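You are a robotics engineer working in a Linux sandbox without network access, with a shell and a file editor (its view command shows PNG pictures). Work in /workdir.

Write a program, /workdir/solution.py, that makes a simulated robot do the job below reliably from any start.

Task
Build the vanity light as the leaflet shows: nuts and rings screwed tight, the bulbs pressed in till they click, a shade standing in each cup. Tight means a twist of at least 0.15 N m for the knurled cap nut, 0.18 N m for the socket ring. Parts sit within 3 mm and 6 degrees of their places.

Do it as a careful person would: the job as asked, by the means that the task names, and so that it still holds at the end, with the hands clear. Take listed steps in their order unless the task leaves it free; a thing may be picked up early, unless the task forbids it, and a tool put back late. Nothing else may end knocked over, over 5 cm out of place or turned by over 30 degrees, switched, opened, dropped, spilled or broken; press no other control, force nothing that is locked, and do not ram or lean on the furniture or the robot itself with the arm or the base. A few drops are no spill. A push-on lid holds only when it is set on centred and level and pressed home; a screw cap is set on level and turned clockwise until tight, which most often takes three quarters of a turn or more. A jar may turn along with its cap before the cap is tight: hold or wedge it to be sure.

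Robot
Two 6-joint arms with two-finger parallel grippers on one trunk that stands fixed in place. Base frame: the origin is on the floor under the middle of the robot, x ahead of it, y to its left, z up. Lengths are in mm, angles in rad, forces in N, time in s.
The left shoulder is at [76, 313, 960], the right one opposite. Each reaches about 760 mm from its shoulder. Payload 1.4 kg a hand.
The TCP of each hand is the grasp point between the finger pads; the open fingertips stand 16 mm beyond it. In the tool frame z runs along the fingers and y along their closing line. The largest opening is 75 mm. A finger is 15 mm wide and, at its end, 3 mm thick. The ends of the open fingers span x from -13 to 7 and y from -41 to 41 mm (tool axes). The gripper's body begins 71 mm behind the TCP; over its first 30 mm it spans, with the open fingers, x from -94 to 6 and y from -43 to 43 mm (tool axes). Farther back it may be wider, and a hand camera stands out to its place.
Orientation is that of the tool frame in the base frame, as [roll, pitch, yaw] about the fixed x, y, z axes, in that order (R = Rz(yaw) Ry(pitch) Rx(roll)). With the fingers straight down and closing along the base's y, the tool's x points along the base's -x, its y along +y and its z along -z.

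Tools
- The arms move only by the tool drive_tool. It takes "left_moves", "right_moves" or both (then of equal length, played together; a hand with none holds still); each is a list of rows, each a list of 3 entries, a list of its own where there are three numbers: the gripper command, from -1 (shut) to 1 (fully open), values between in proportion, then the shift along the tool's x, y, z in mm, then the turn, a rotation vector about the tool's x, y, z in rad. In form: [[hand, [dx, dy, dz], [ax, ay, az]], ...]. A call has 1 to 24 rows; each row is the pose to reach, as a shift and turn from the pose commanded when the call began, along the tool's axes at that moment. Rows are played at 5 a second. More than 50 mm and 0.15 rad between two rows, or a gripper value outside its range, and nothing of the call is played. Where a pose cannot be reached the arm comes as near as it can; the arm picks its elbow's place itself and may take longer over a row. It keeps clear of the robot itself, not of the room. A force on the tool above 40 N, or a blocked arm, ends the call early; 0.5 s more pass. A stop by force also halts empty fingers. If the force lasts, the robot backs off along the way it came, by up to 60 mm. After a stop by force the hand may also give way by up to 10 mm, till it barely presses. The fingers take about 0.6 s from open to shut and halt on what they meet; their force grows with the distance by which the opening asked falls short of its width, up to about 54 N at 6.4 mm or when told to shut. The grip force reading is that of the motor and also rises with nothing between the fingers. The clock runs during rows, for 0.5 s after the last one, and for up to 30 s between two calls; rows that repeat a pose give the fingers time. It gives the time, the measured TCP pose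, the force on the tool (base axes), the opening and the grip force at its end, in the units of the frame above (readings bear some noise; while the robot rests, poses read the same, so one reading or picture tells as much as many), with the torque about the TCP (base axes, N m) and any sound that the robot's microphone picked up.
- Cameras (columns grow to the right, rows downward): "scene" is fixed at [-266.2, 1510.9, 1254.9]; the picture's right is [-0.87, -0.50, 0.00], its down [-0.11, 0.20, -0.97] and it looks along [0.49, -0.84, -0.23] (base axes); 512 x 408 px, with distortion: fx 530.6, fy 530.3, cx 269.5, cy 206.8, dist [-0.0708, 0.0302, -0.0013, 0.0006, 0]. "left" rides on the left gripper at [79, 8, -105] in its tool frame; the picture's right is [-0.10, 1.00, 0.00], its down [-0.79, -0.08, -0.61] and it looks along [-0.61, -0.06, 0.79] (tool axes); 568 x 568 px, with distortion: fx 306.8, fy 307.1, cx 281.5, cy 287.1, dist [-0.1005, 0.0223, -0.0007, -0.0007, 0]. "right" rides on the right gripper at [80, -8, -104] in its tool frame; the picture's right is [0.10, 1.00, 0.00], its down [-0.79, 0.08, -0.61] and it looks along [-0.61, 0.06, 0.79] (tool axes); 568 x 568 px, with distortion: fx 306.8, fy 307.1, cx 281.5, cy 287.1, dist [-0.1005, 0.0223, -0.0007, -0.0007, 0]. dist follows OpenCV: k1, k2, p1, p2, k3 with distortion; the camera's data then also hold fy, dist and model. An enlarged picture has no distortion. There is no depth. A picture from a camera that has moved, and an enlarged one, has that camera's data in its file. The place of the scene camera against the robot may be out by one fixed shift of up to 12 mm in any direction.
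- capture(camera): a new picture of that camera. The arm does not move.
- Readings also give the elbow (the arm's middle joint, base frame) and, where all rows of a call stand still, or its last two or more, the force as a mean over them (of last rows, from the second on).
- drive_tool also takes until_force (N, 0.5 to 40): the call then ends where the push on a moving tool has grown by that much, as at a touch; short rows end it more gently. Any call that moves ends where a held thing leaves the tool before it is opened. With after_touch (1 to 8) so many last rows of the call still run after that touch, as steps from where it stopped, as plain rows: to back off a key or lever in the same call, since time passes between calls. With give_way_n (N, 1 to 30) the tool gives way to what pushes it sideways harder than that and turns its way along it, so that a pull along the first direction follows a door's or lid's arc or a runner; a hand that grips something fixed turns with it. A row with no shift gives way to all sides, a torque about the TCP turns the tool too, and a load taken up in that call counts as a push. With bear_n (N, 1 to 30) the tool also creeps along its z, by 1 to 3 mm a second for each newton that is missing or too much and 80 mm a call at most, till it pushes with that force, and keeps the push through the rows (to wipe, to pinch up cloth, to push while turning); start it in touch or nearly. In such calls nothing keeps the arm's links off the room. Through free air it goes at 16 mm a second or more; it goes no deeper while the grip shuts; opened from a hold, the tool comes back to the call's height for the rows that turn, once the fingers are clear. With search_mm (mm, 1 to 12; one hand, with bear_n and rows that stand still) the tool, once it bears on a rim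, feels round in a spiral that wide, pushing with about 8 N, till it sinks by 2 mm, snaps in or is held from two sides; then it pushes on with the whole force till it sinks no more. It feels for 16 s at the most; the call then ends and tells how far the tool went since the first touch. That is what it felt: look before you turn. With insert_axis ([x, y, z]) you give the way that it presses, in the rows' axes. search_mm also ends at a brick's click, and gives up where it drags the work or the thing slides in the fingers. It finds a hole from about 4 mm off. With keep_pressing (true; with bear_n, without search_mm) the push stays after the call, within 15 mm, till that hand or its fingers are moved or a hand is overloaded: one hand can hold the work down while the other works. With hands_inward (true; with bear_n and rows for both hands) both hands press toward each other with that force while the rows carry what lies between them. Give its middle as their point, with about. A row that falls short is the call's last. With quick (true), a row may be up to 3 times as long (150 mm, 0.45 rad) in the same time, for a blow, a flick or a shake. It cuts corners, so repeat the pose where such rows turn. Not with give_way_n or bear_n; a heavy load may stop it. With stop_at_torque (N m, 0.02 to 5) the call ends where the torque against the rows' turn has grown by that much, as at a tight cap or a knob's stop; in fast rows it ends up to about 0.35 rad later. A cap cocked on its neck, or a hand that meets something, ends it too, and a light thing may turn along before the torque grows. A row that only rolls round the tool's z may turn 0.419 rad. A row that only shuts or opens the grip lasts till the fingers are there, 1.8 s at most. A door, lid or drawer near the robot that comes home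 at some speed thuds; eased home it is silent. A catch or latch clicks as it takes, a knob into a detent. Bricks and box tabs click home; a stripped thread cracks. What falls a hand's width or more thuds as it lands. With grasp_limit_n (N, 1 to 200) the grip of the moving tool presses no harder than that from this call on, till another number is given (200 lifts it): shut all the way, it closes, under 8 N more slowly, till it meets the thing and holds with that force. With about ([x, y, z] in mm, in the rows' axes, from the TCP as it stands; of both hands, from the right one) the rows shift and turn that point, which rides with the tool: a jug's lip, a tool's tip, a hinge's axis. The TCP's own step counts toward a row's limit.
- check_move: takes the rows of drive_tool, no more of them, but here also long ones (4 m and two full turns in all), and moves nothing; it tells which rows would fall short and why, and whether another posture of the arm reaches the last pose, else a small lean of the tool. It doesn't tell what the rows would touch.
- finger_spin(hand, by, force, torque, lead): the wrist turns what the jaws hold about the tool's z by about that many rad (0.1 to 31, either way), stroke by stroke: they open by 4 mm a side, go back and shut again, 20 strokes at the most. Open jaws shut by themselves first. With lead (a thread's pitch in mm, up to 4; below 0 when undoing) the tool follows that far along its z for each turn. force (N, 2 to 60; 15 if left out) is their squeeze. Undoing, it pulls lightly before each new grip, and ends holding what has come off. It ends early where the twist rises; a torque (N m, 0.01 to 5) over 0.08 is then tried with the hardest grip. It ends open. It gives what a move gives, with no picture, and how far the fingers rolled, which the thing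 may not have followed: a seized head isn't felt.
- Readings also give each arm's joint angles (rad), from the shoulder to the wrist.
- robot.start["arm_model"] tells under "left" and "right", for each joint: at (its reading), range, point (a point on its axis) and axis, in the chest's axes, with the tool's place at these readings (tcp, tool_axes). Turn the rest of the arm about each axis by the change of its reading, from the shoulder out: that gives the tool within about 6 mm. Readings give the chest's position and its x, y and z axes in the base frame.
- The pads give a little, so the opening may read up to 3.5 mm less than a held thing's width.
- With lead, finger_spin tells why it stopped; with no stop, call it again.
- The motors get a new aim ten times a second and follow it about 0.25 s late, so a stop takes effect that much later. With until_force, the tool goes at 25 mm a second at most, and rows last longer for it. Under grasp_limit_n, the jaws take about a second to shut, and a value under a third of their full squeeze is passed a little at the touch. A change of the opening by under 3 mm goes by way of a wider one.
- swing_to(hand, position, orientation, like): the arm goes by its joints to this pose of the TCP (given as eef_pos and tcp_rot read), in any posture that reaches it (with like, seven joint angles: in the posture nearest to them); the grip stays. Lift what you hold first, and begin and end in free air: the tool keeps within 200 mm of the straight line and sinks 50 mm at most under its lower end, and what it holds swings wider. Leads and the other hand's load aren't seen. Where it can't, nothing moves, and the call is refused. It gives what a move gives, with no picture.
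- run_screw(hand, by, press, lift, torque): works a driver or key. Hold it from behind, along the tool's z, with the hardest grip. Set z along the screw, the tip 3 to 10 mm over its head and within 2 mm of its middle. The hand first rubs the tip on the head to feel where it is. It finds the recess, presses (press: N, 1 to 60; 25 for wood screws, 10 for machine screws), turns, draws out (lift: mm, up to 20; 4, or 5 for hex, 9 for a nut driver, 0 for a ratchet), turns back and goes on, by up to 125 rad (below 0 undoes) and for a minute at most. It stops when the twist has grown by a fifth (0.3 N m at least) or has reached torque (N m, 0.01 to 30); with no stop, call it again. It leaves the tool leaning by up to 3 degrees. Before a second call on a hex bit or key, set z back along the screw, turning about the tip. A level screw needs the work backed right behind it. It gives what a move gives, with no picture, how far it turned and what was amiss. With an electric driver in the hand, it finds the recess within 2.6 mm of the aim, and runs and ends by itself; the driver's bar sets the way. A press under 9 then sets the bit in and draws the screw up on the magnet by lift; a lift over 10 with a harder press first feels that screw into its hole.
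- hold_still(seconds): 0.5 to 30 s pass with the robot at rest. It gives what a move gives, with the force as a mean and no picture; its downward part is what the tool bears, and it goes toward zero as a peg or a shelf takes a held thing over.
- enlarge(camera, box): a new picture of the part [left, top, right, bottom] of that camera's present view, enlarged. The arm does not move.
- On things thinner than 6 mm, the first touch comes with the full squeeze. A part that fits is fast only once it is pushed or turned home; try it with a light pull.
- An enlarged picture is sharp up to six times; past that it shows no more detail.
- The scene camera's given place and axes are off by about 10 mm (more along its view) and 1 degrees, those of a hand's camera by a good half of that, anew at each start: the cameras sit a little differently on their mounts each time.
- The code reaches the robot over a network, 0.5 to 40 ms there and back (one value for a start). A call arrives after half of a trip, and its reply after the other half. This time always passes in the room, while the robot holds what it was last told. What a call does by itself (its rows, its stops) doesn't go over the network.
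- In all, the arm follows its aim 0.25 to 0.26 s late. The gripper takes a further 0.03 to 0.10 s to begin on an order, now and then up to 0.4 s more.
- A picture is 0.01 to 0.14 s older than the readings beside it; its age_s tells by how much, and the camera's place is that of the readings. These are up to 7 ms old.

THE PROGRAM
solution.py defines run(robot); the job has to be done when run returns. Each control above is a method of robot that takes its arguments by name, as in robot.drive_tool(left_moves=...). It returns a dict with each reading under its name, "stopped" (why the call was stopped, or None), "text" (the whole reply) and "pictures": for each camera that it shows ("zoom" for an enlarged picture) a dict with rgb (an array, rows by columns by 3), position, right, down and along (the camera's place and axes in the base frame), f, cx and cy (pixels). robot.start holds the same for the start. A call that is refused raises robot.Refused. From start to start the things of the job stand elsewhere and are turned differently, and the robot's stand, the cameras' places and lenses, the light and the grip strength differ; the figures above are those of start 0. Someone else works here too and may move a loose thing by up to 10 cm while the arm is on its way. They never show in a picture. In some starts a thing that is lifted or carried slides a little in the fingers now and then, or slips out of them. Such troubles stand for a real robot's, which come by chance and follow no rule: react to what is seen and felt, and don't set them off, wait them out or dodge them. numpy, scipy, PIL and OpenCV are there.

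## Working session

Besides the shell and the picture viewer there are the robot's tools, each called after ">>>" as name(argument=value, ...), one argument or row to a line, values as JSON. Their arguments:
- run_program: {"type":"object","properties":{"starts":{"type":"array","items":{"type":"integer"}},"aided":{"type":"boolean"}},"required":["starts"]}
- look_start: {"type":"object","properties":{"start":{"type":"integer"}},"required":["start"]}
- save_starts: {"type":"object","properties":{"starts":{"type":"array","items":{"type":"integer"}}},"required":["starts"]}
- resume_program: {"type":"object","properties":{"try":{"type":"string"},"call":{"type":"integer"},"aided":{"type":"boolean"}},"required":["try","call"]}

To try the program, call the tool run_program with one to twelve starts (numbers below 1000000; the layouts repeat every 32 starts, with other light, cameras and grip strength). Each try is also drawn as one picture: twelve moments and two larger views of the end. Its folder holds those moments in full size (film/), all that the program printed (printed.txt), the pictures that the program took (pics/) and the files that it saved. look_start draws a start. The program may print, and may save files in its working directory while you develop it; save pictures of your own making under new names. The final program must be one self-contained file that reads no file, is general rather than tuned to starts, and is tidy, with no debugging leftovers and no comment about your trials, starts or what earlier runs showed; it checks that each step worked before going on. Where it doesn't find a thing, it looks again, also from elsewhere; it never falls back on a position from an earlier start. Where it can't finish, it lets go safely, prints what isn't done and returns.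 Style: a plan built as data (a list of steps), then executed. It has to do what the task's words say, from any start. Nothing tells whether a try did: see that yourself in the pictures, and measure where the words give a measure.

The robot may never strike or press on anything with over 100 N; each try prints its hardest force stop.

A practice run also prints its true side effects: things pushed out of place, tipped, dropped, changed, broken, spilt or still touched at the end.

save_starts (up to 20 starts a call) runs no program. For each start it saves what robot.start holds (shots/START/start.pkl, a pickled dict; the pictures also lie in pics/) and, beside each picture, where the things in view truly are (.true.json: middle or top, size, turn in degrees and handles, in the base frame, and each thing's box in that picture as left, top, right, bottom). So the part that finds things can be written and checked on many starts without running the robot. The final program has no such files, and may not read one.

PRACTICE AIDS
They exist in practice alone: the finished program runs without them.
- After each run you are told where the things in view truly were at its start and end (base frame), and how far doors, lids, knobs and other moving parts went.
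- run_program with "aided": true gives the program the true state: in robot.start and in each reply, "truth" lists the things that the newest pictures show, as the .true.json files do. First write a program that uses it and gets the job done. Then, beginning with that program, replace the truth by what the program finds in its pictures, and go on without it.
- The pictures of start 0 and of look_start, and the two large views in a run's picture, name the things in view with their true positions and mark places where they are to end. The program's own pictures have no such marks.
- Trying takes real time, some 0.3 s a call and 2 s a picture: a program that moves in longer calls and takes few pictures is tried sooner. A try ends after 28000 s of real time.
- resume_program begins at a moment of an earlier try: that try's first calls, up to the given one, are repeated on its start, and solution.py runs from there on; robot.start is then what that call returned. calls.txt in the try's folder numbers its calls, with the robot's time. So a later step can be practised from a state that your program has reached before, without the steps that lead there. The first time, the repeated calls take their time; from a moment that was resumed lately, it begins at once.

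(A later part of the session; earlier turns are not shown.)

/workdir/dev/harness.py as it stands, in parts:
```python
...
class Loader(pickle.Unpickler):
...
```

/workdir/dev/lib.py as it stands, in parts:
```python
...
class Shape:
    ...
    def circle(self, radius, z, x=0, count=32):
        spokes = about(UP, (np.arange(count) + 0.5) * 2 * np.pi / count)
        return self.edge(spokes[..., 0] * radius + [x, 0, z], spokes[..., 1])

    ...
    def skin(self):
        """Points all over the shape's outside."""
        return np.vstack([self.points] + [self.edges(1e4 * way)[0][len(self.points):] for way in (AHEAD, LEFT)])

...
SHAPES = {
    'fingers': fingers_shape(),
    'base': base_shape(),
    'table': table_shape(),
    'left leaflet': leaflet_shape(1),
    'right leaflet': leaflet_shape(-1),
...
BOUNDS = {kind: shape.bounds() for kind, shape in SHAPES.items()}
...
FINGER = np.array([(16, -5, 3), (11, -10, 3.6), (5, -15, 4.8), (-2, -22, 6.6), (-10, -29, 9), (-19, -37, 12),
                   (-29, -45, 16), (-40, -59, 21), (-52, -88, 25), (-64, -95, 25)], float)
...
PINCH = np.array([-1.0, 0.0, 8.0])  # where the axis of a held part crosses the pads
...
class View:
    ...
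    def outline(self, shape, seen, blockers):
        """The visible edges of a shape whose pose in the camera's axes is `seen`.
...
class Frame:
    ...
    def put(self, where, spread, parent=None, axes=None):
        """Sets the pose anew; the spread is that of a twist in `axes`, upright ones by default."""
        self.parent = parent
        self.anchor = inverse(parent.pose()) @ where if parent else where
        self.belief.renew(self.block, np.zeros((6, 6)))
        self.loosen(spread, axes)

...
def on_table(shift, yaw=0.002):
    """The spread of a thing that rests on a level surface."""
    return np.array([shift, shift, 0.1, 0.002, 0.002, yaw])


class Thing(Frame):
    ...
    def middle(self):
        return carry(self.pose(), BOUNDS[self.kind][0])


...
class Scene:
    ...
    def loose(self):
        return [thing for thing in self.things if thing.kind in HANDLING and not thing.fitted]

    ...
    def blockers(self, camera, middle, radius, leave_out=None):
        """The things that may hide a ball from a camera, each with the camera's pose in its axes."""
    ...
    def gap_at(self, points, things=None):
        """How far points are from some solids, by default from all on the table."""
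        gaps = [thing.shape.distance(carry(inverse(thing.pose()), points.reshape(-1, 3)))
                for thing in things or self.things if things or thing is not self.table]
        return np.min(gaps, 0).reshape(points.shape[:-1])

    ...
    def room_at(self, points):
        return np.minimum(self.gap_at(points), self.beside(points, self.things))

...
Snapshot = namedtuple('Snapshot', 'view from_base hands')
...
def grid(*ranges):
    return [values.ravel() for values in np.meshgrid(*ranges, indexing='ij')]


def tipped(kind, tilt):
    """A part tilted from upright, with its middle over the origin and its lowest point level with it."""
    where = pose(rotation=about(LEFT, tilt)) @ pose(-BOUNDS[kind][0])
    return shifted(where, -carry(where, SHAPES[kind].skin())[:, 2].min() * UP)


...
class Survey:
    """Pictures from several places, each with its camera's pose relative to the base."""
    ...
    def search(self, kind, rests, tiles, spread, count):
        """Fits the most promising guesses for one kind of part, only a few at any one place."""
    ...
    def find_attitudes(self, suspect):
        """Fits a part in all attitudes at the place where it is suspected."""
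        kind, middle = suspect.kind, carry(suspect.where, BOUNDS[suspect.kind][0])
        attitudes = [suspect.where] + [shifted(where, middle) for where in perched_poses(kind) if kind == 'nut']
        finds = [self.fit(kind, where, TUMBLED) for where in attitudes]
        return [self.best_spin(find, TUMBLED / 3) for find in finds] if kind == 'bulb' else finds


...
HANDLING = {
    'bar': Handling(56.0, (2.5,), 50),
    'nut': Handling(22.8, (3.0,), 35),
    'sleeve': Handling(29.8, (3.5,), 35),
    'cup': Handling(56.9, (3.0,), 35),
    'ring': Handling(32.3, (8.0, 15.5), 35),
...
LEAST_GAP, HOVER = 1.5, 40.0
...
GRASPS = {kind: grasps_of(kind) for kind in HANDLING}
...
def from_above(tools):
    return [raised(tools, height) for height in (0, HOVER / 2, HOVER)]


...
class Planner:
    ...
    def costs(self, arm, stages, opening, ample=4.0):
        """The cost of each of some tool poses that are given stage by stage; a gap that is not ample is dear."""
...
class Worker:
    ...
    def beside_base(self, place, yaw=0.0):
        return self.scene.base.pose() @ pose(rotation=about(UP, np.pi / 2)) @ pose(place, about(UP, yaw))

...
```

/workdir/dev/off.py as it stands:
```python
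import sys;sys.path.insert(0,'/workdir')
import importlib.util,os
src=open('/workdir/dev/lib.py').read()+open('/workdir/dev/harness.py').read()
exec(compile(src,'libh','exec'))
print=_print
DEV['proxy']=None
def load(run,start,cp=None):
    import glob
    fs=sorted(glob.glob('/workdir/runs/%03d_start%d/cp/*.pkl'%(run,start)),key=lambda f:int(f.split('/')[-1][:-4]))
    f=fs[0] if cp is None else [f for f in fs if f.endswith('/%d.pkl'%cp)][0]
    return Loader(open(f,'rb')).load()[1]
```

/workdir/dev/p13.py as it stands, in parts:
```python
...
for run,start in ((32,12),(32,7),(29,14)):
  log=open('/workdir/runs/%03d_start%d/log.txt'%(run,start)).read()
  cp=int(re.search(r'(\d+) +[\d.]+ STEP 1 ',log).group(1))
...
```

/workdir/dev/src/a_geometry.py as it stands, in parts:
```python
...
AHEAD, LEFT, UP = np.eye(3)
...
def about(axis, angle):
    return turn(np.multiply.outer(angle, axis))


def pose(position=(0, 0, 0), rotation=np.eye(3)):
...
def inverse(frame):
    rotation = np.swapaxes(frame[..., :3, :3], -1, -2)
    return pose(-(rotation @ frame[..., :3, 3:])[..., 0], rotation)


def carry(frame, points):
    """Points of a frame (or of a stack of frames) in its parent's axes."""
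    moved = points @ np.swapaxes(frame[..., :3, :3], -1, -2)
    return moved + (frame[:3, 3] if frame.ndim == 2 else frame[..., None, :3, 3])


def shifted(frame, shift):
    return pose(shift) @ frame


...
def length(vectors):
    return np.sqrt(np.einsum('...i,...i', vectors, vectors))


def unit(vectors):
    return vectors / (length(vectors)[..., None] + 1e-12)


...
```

```bash
cd /workdir/dev; for x in "34 41" "34 44" "32 11" "34 43" "34 33" "34 39"; do set -- $x; echo "== $x"; ls ../runs/0$1_start$2/cp ../runs/0$1_start$2/sv 2>/dev/null | sort -n | tr '\n' ' '; echo; grep -a 'FOUND\|FALLEN\|missing\|scene \[' ../runs/0$1_start$2/log.txt | tr -s ' ' | cut -c1-150 | tail -n 22 | head -n 11; done; cat ov.py
```

```text
== 34 41
 ../runs/034_start41/cp: ../runs/034_start41/sv: 40.pkl 83.pkl 106.pkl 130.pkl 201.pkl 230.pkl 258.pkl 286.pkl 311.pkl 340.pkl 395.pkl 404.pkl 428.pkl 468.pkl 495.pkl 536.pkl 561.pkl 603.pkl 636.pkl 717.pkl 777.pkl 786.pkl 824.pkl 833.pkl 871.pkl 904.pkl 913.pkl 951.pkl 989.pkl 998.pkl 1036.pkl 
 786 1525.9 >> missing [] 
 786 1525.9 scene ['base(583,-32,740)', 'nut(583,23,784)', 'nut(582,-87,785)', 'bar(582,-32,769)', 'cup(583,77,798)', 'cup(583,-31,798)', 'cup(582,-14
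 824 1588.9 FALLEN? bulb
 833 1615.0 FALLEN? ('suspect', 'bulb', '0.34', array([554., -70., 758.]), array([-0.07, -0.99, 0.13]))
 833 1615.0 FOUND 0.22 [554. -70. 758.] [-0.07 -0.99 0.1 ] False 3
 833 1615.0 >> missing ['bulb'] 
 871 1707.7 FALLEN? bulb
 871 1707.7 >> missing ['bulb'] 
 904 1789.7 FALLEN? bulb
 913 1829.9 FALLEN? ('suspect', 'bulb', '0.38', array([513., -78., 761.]), array([-0.35, -0.73, 0.59]))
 913 1829.9 FOUND 0.22 [512. -80. 761.] [-0.27 -0.79 0.54] True 3
== 34 44
 ../runs/034_start44/cp: ../runs/034_start44/sv: 40.pkl 49.pkl 49.pkl 68.pkl 96.pkl 121.pkl 175.pkl 184.pkl 222.pkl 231.pkl 269.pkl 278.pkl 
 49 102.2 FALLEN? ('suspect', 'bulb', '0.42', array([582., -15., 767.]), array([-0. , -0.04, 1. ]))
 49 102.2 FOUND 0.60 [583. -15. 767.] [-0. 0. 1.] True 3
 49 102.2 >> missing [] 
 49 102.2 scene ['base(538,-29,740)', 'bar(307,-39,740)', 'shade(447,-163,740)', 'shade(375,-287,740)', 'shade(509,-296,740)', 'cup(477,236,739)', 'cu
 175 369.3 FALLEN? nut
 184 395.5 FALLEN? ('suspect', 'nut', '0.47', array([ 474., -142., 750.]), array([-0.88, 0.47, -0.02]))
 184 395.5 FOUND 0.56 [ 474. -142. 751.] [-0.87 0.49 -0.04] True 3
 184 395.5 FOUND 0.54 [ 474. -142. 751.] [-0.88 0.48 -0.03] True 3
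 184 395.5 >> missing [] 
 184 395.5 scene ['base(537,-29,740)', 'bar(537,-29,769)', 'nut(538,25,785)', 'shade(445,-163,739)', 'shade(373,-287,740)', 'shade(508,-296,740)', 'cu
 222 461.6 FALLEN? nut
== 32 11
 ../runs/032_start11/cp: ../runs/032_start11/sv: 40.pkl 72.pkl 124.pkl 162.pkl 205.pkl 236.pkl 294.pkl 
 40 63.2 >> missing [] 
 40 63.2 scene ['base(500,-124,740)', 'bar(280,-101,740)', 'shade(360,-254,739)', 'shade(500,-367,740)', 'cup(430,141,739)', 'shade(369,-359,739)', 'c
 124 220.1 FALLEN? ['nut']
 124 220.1 >> missing ['nut'] 
 162 315.9 FALLEN? ['nut']
 162 315.9 FOUND nut(406,57,752) [-0.49 0.59 0.64]
 162 315.9 >> missing [] 
 162 315.9 scene ['base(500,-122,740)', 'bar(499,-123,769)', 'shade(361,-253,739)', 'shade(500,-366,739)', 'cup(430,142,739)', 'shade(369,-358,739)', 
 205 417.0 FALLEN? ['nut']
 205 417.0 FOUND nut(575,-270,783) [-0.76 -0.38 0.52]
 205 417.0 >> missing [] 
== 34 43
 ../runs/034_start43/cp: ../runs/034_start43/sv: 40.pkl 66.pkl 187.pkl 210.pkl 238.pkl 266.pkl 293.pkl 319.pkl 374.pkl 384.pkl 419.pkl 429.pkl 466.pkl 476.pkl 486.pkl 512.pkl 551.pkl 589.pkl 599.pkl 636.pkl 646.pkl 656.pkl 694.pkl 704.pkl 741.pkl 751.pkl 761.pkl 770.pkl 806.pkl 816.pkl 854.pkl 864.pkl 901.pkl 911.pkl 
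 704 1353.8 >> missing ['cup'] 
 741 1416.7 FALLEN? cup
 751 1460.6 FALLEN? ('suspect', 'cup', '0.35', array([ 457., 16., 769.]), array([-0.93, -0.02, 0.37]))
 751 1460.6 FOUND 0.44 [ 458. 16. 768.] [-0.92 -0.01 0.4 ] True 3
 761 1476.4 FALLEN? ('suspect', 'cup', '0.34', array([ 451., -153., 785.]), array([ 0.79, 0. , 0.61]))
 761 1476.4 FOUND 0.26 [ 454. -155. 788.] [ 0.88 0.01 0.48] True 3
 770 1488.1 FALLEN? ('suspect', 'cup', '0.33', array([ 454., -227., 795.]), array([-0.93, 0.01, -0.36]))
 770 1488.1 FOUND 0.10 [ 454. -227. 795.] [-0.93 0.01 -0.36] True 3
 770 1488.1 >> missing ['cup'] 
 806 1553.7 FALLEN? cup
 816 1597.4 FALLEN? ('suspect', 'cup', '0.39', array([ 458., 16., 767.]), array([-0.91, 0.02, 0.4 ]))
== 34 33
 ../runs/034_start33/cp: ../runs/034_start33/sv: 40.pkl 121.pkl 144.pkl 169.pkl 196.pkl 274.pkl 304.pkl 384.pkl 437.pkl 447.pkl 484.pkl 494.pkl 531.pkl 556.pkl 595.pkl 633.pkl 643.pkl 680.pkl 690.pkl 728.pkl 738.pkl 775.pkl 785.pkl 795.pkl 805.pkl 842.pkl 852.pkl 890.pkl 928.pkl 938.pkl 975.pkl 984.pkl 993.pkl 1002.pkl 
 805 1586.2 FOUND 0.32 [ 527. 88. 774.] [ 0.96 -0. 0.28] True 3
 805 1586.2 >> missing ['cup'] 
 842 1648.5 FALLEN? cup
 852 1693.6 FALLEN? ('suspect', 'cup', '0.31', array([ 378., 80., 777.]), array([-0.92, 0. , -0.4 ]))
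 852 1693.6 FOUND 0.23 [ 378. 82. 778.] [-0.91 0. -0.4 ] True 3
 852 1693.6 >> missing ['cup'] 
 852 1693.6 scene ['base(485,68,740)', 'sleeve(484,69,778)', 'nut(485,14,785)', 'nut(486,124,784)', 'bar(484,69,769)', 'sleeve(484,-41,778)', 'sleeve(
 890 1755.9 FALLEN? cup
 890 1755.9 >> missing ['cup'] 
 928 1852.5 FALLEN? cup
 938 1897.5 FALLEN? ('suspect', 'cup', '0.34', array([ 441., 195., 767.]), array([-0.88, 0.02, 0.48]))
== 34 39
 ../runs/034_start39/cp: ../runs/034_start39/sv: 40.pkl 49.pkl 87.pkl 122.pkl 122.pkl 227.pkl 236.pkl 391.pkl 
 40 60.2 FALLEN? bulb
 49 99.9 FALLEN? ('suspect', 'bulb', '0.45', array([ 524., -103., 767.]), array([-0.01, -0.01, 1. ]))
 49 99.9 FOUND 0.21 [ 521. -106. 766.] [ 0.1 0.26 0.96] True 3
 49 99.9 >> missing ['bulb'] 
 87 171.4 FALLEN? bulb
 87 171.4 >> missing ['bulb'] 
 122 262.9 FALLEN? bulb
 122 262.9 >> missing ['bulb'] 
 122 262.9 scene ['base(584,-81,740)', 'bar(356,-93,739)', 'shade(445,-250,739)', 'shade(531,-349,739)', 'shade(429,-402,739)', 'cup(479,198,740)', 'c
 189 398.0 >> missing ['bar'] 
 227 480.4 FALLEN? bulb
import sys,glob,cv2,numpy as np
# usage: ov.py run:call,call ... [cols=N] [size=N]
ims=[];cols=3;size=400
for a in sys.argv[1:]:
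    if a.startswith('cols='): cols=int(a[5:]);continue
    if a.startswith('size='): size=int(a[5:]);continue
    run,calls=a.split(':');d=glob.glob(f'/workdir/runs/{run.split("/")[0].zfill(3)}_start{run.split("/")[1]}')[0]
    for c in calls.split(','):
        f=glob.glob(f'{d}/ov/{int(c):04d}*.jpg')
        if not f: print('no',a,c);continue
        ims.append((cv2.imread(f[0]),run+':'+c))
M=np.zeros((-(-len(ims)//cols)*size,cols*size,3),np.uint8)
for k,(im,t) in enumerate(ims):
    s=size/max(im.shape[:2]);im=cv2.resize(im,None,fx=s,fy=s,interpolation=cv2.INTER_AREA)[:size,:size];cv2.putText(im,t,(4,14),0,.5,(255,0,255),1)
    r,c=divmod(k,cols);M[r*size:r*size+im.shape[0],c*size:c*size+im.shape[1]]=im
cv2.imwrite('/workdir/view/m.png',M)
```

```bash
cd /workdir/dev; cat >> off.py <<'E'
def loadsv(run,start,n,slack=0.8):
    scene,snaps,what=Loader(open('/workdir/runs/%03d_start%d/sv/%d.pkl'%(run,start,n),'rb')).load()
    sv=Survey(scene,slack);sv.snapshots=[Snapshot(*x) for x in snaps];return sv,what
def shots(sv,find=None,size=330):
    ims=[]
    for view,fb,hands in sv.snapshots:
        im=view.rgb.copy();cam=sv.scene.base.pose()@fb
        if find is not None:
            o=view.outline(SHAPES[find.kind],inverse(cam)@find.where,hands+sv.scene.blockers(cam,find.where[:3,3],40))
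            for p in o.pixels: cv2.circle(im,tuple(np.int32(p*16)),20,(0,255,0),-1,cv2.LINE_AA,4)
        ims.append(cv2.resize(im,(size,size),interpolation=cv2.INTER_AREA))
    return ims
def sheet(ims,cols=3):
    ims=ims+[0*ims[0]]*(-len(ims)%cols)
    cv2.imwrite('/workdir/view/m.png',np.vstack([np.hstack(ims[i:i+cols]) for i in range(0,len(ims),cols)])[...,::-1])
E
cat > r4.py <<'E'
exec(open('/workdir/dev/off.py').read())
ims=[]
for run,start,n in ((34,41,786),(34,44,184),(34,43,751),(34,33,938),(34,39,49),(34,41,833)):
    sv,sus=loadsv(run,start,n);f=max(sv.find_attitudes(sus),key=lambda f:f.quality);print(start,'%.2f'%f.quality)
    ims+=shots(sv,f,260)
sheet(ims,6)
E
mkdir -p tmp; cd tmp; python3 ../r4.py
```

```text
41 0.63
44 0.56
43 0.44
33 0.40
39 0.21
41 0.22
```

View /workdir/view/m.png

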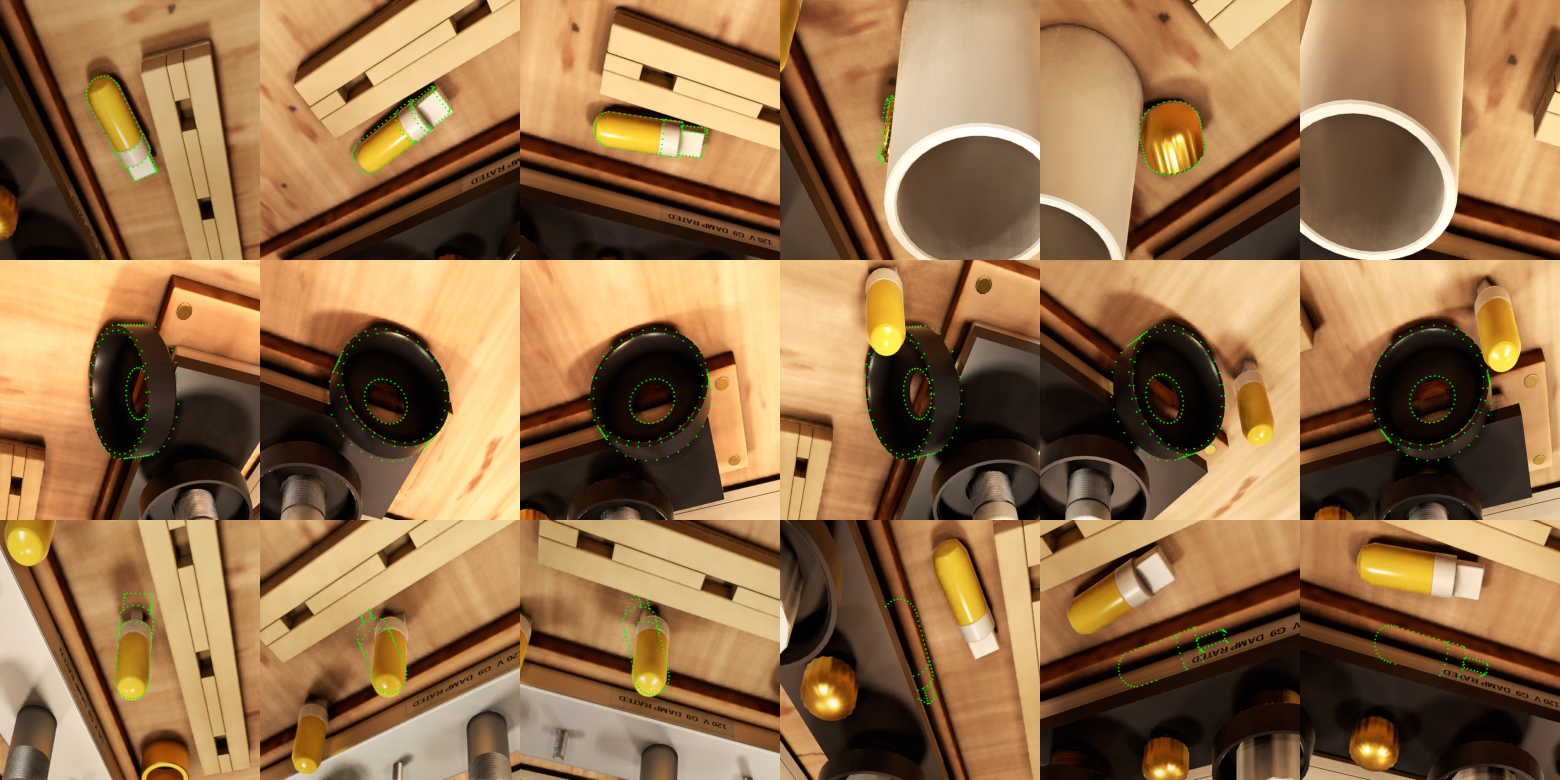

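```bash
cd /workdir/dev; grep -a -B3 'TEXT.*out of reach' ../runs/03[24]_start*/log.txt ../runs/029_start*/log.txt | tr -s ' ' | cut -c9-420 | head -24; sed -n 95,154p src/c_vision.py; cat x13.py; cat xfull.py
```

```text
034_start42/log.txt- 672 1285.1 see l wide bas0.56
034_start42/log.txt- 674 1290.4 mv l 21 at [ 254. 205. 917.] asked [-640. 129. -79. -7. 745. 2591.] err [ 10. 13. -3. -11. -6. -15.] [ 2.6 0. -1.9] lag [-15. 8. -16. -4. 17. 26.] F [-2.4, 4.2, -1.6] w 74.60
034_start42/log.txt- 675 1290.4 see l wide bas0.62
034_start42/log.txt: 677 1293.2 TEXT drive_tool None left hand out of reach, approached as far as the arm can: row 10 (row 10: the arm would meet the robot's body; short by 6.0 mm and 0.14 rad)

034_start43/log.txt- 938 1847.0 see r wide bas0.75
034_start43/log.txt- 939 1850.0 mv r 10 at [ 220. -108. 974.] asked [ 496. -414. 156. 595. -394. -1354.] err [ 5. -16. 3. 4. 4. -0.] [-2.6 -0.6 2.6] lag [ -0. -11. 10. 11. -15. -11.] F [2.3, 2.5, 1.1] w 72.80
034_start43/log.txt- 940 1850.0 see r wide bas0.58
034_start43/log.txt: 941 1851.9 TEXT drive_tool None right hand out of reach, approached as far as the arm can: row 6 (row 6: the arm would meet the robot's body; short by 10.0 mm and 0.035 rad)
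        points, tangents = points[shown], tangents[shown]
        pixels = self.project(carry(seen, points))
        slopes = np.stack([self.project(carry(seen, points + 0.01 * axis)) - pixels for axis in np.eye(3)], -1) / 0.01
        normals = unit(np.einsum('nij,nj->ni', slopes, tangents))[:, ::-1] * [-1, 1]
        shift = np.einsum('ni,nij->nj', normals, slopes)
        return Outline(points, pixels, normals, np.c_[shift, np.cross(points, shift)])


FEWEST_EDGES = 16


def search_coarsely(view, shape, seen, spread, blockers, budget):
    """Tries ever finer grids of poses within three times the spread's columns."""
    while True:
        outline = view.outline(shape, seen, blockers)
        if len(outline.points) < FEWEST_EDGES:
            return seen
        spread = spread @ np.linalg.svd(outline.motion @ spread, full_matrices=False)[2].T
        sizes = np.percentile(np.abs(outline.motion @ spread), 92, axis=0) + 1e-9
        if sizes.max() < 1:
            return seen
        step = 2.0
        while np.prod(2 * np.round(3 * sizes / step) + 1) > budget:
            step *= 1.15
        counts = np.round(3 * sizes / step)
        grid = np.stack(np.meshgrid(*[np.arange(-n, n + 1) for n in counts]), -1).reshape(-1, 6) * step / sizes
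        grid = grid[length(grid) < 3.6]
        few = slice(None, None, len(outline.points) // 130 + 1)
        trials = seen @ twisted(grid @ spread.T)
        merit = np.concatenate([
            view.agreement(view.project(carry(some, outline.points[few])), outline.normals[few], step / 2).mean(1)
            for some in np.array_split(trials, len(trials) // 1000 + 1)])
        seen = trials[np.argmax(merit - 0.006 * length(grid) ** 2)]
        spread = spread * np.minimum(0.7, 0.33 * step / sizes)


def track(view, shape, expected, covariance, blockers, budget=5000):
    """The pose near the expected one that fits the picture best; None if too little shows."""
    covariance = covariance + 1e-10 * np.eye(6)
    seen = search_coarsely(view, shape, expected, np.linalg.cholesky(covariance), blockers, budget)
    for reach in (4, 3, 3, 2, 2):
        outline = view.outline(shape, seen, blockers)
        count = len(outline.points)
        if count < FEWEST_EDGES:
            return None
        offsets, contrast = view.nearest_edges(outline, reach)
        noise = 0.3 + 0.06 * np.median(length(outline.motion[:, :3]))
        trust = contrast / (contrast + 12) / noise ** 2 / np.sqrt(count)
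        pull = twist_of(inverse(seen) @ expected)
        step = np.zeros(6)
        for _ in range(4):
            weights = trust / (1 + ((offsets - outline.motion @ step) / (noise + reach / 8)) ** 2)
            information = outline.motion.T @ (outline.motion * weights[:, None])
            gradient = outline.motion.T @ (weights * offsets)
            step = np.linalg.solve(np.eye(6) + covariance @ information, covariance @ gradient + pull)
        seen = seen @ twisted(step)
    missed = offsets - outline.motion @ step
    on_edge = view.agreement(outline.pixels + offsets[:, None] * outline.normals, outline.normals, 1)
    quality = np.mean(on_edge * (np.abs(missed) < 0.5 + 2 * noise) * (contrast > 0))
    return Sighting(seen, information, gradient - information @ step, quality, count)
ATTEMPTS=4
DROP=dict(now=False)
_travel=Worker.travel
def travel(w,arm,joints):
    if arm.held and DROP['now'] and sys._getframe(1).f_code.co_name=='put_on':
        DROP['now']=False;w.park(arm.partner)
        pts=spaced([arm.joints]+w.planner.way(arm,joints),36);n=max(1,round(DROP['rng'].uniform(0.05,1.05)*len(pts)))
        arm.follow(pts[:n]);say('PRINT DROP',brief(arm.held),n,len(pts));arm.set_grip(arm.opening+14);arm.set_grip(0);arm.picture()
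        DEV.pop('seen',0);raise Slip('dropped for a test')
    _travel(w,arm,joints)
Worker.travel=travel
def _lost(r,m,w,sv):
    say('TRUTH',[(t['name'].split()[-1],t['centre'],t['tilt']) for t in DEV.pop('seen',{}).values() if t['name'].endswith(('nut','sleeve','cup','ring','bulb','shade')) and (t['tilt']>8 or min(length(np.subtract(t['centre'],p.middle())) for p in w.scene.things)>6)])
def _seen(r,m,arm):
    for t in DEV.get('truth',[]) if not arm.held and arm.grip>74 else []: DEV.setdefault('seen',{})[t['name'],*np.round(np.array(t['centre'])/4)]=t
wrap(Worker,'find_parts',_lost);wrap(Arm,'picture',_seen)
@guarded
def run(robot):
    w,_=begin(robot)
    DROP['rng']=rng=np.random.default_rng(int(os.getcwd().split('start')[-1]))
    w.take_stock();ok=True
    todo=[i for i,s in enumerate(PLAN) if not (s.action==Worker.screw_tight and s.kind=='nut')]
    drops=rng.choice([i for i in todo if PLAN[i].action==Worker.put_on and PLAN[i].kind!='bar'],5,replace=False)
    for i in todo:
        DROP['now']=i in drops
        if not steps(w,[i]): ok=False;break
    for arm in w.scene.arms: w.stand_clear(arm)
    print('END',ok,DEV['t'],'cpu %.0f'%time.process_time())
ATTEMPTS=4
def peek(w,arm,tag):
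    arm.close_up(arm.held.middle(),100);say('  PEEK',tag,truly(w))
wrap(Worker,'straighten',lambda r,m,w,arm:peek(w,arm,'after'))
_rep=Worker.report
def _r(s,*a):
    if a[0]=='tighten':
        arm=min(s.scene.arms,key=lambda x:abs(x.pose()[1,3]));arm.picture()
        ts=[t for t in DEV.get('truth',[]) if t['name'].endswith(('nut','ring'))]
        t=min(ts,key=lambda t:length(np.subtract(t['centre'],arm.pose()[:3,3]))) if ts else None
        if t and length(np.subtract(t['centre'],arm.pose()[:3,3]))<30: a=a+('yaw',t['yaw'],'hand',np.degrees(np.arctan2(arm.pose()[1,1],arm.pose()[0,1])))
    _rep(s,*a)
Worker.report=_r
@guarded
def run(robot):
    w,_=begin(robot)
    w.take_stock()
    ok=steps(w,range(len(PLAN)))
    for arm in w.scene.arms: w.stand_clear(arm)
    print('END',ok,DEV['t'],'cpu %.0f'%time.process_time())
```

```bash
cd /workdir/dev; cat > p14.py <<'E'
exec(open('/workdir/dev/off.py').read())
import re
rng=np.random.default_rng(1)
def feas(w,part,grasps,opening,width,lvl):
    s=w.scene;tools=(part.pose()@grasps).reshape(-1,4,4)
    ok=(np.abs(tools[:,2,1])<lvl)&(tools[:,2,2]<-0.3)
    tips=carry(tools,FINGER[0,0]*UP+np.outer([-.5,.5],LEFT)*width);ok&=s.gap_at(tips,[s.table]).min(-1)>LEAST_GAP
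    return min(w.planner.costs(a,from_above(tools[ok]),opening).min() for a in s.arms) if ok.any() else np.inf
def ends(kind):
    mid=BOUNDS[kind][0];tilt,back=grid(np.arange(36)*np.pi/18,(0,2.5,5) if kind in('bulb','nut') else (0,4,8))
    g=pose(mid,about(AHEAD,np.array([np.pi/2,-np.pi/2])))[:,None]@pose(rotation=about(LEFT,tilt))@pose(-PINCH-np.outer(back,UP))
    return g,2*mid[2]
tot={}
for run,start in ((32,4),(32,1),(29,13)):
  log=open('/workdir/runs/%03d_start%d/log.txt'%(run,start)).read()
  for kind,step in (('nut',2),('sleeve',7),('ring',14),('bulb',19)):
    w=load(run,start,int(re.search(r'(\d+) +[\d.]+ STEP %d '%step,log).group(1)));s=w.scene
    for a in s.arms: a.mishaps=np.zeros((0,6))
    part=[p for p in s.loose() if p.kind==kind][0];s.things.remove(part);skin=part.shape.skin()[::2];n=0
    while n<10:
        T=w.beside_base((rng.uniform(-200,-40),rng.uniform(-220,220),0),rng.uniform(0,7))@tipped(kind,np.pi/2)
        if s.room_at(carry(T,skin)).min()<1: continue
        way=unit(np.cross(T[:3,2],UP));touch=False
        for _ in range(int(rng.uniform(0,70))):
            if s.room_at(carry(shifted(T,2*way),skin)).min()<0.5: touch=True;break
            T=shifted(T,2*way)
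        if (inverse(s.table.pose())@T)[0,3]<20: continue
        n+=1;part.put(T,on_table(1),s.base);s.things.append(part);W=HANDLING[kind].width
        g,L=ends(kind)
        def allof(): return [feas(w,part,GRASPS[kind][0],W+16,W,.2),feas(w,part,GRASPS[kind][0],W+8,W,.55),feas(w,part,g,L+10,L,.5)]
        r=np.isfinite(allof());r=[r[0],r[:2].any(),r[0]|r[2],r.any()]
        near=sorted([p for p in s.loose() if p is not part],key=lambda p:length(p.middle()-part.middle())-p.radius)[:1]
        if not all(r):
            for p in near: s.things.remove(p)
            q=np.isfinite(allof());s.things+=near
        else: q=np.ones(3,bool)
        tot.setdefault(kind,[]).append([touch]+r+[q[0],q[:2].any(),q[0]|q[2],q.any()]);s.things.remove(part)
print('touch | normal +narrow +ends all | same with neighbour gone')
for k,v in tot.items(): print(k,np.mean(v,0))
E
cd tmp; time python3 ../p14.py
```

```text
touch | normal +narrow +ends all | same with neighbour gone
nut [ 0.4   0.5   0.57  0.8   0.8   0.8   0.83  0.93  0.93]
sleeve [ 0.23  0.77  0.9   0.97  0.97  0.9   1.    1.    1.  ]
ring [ 0.43  0.8   0.93  0.97  0.97  0.87  1.    1.    1.  ]
bulb [ 0.33  0.97  0.97  0.97  0.97  1.    1.    1.    1.  ]
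real	0m19.922s
user	0m19.629s
sys	0m0.312s
```

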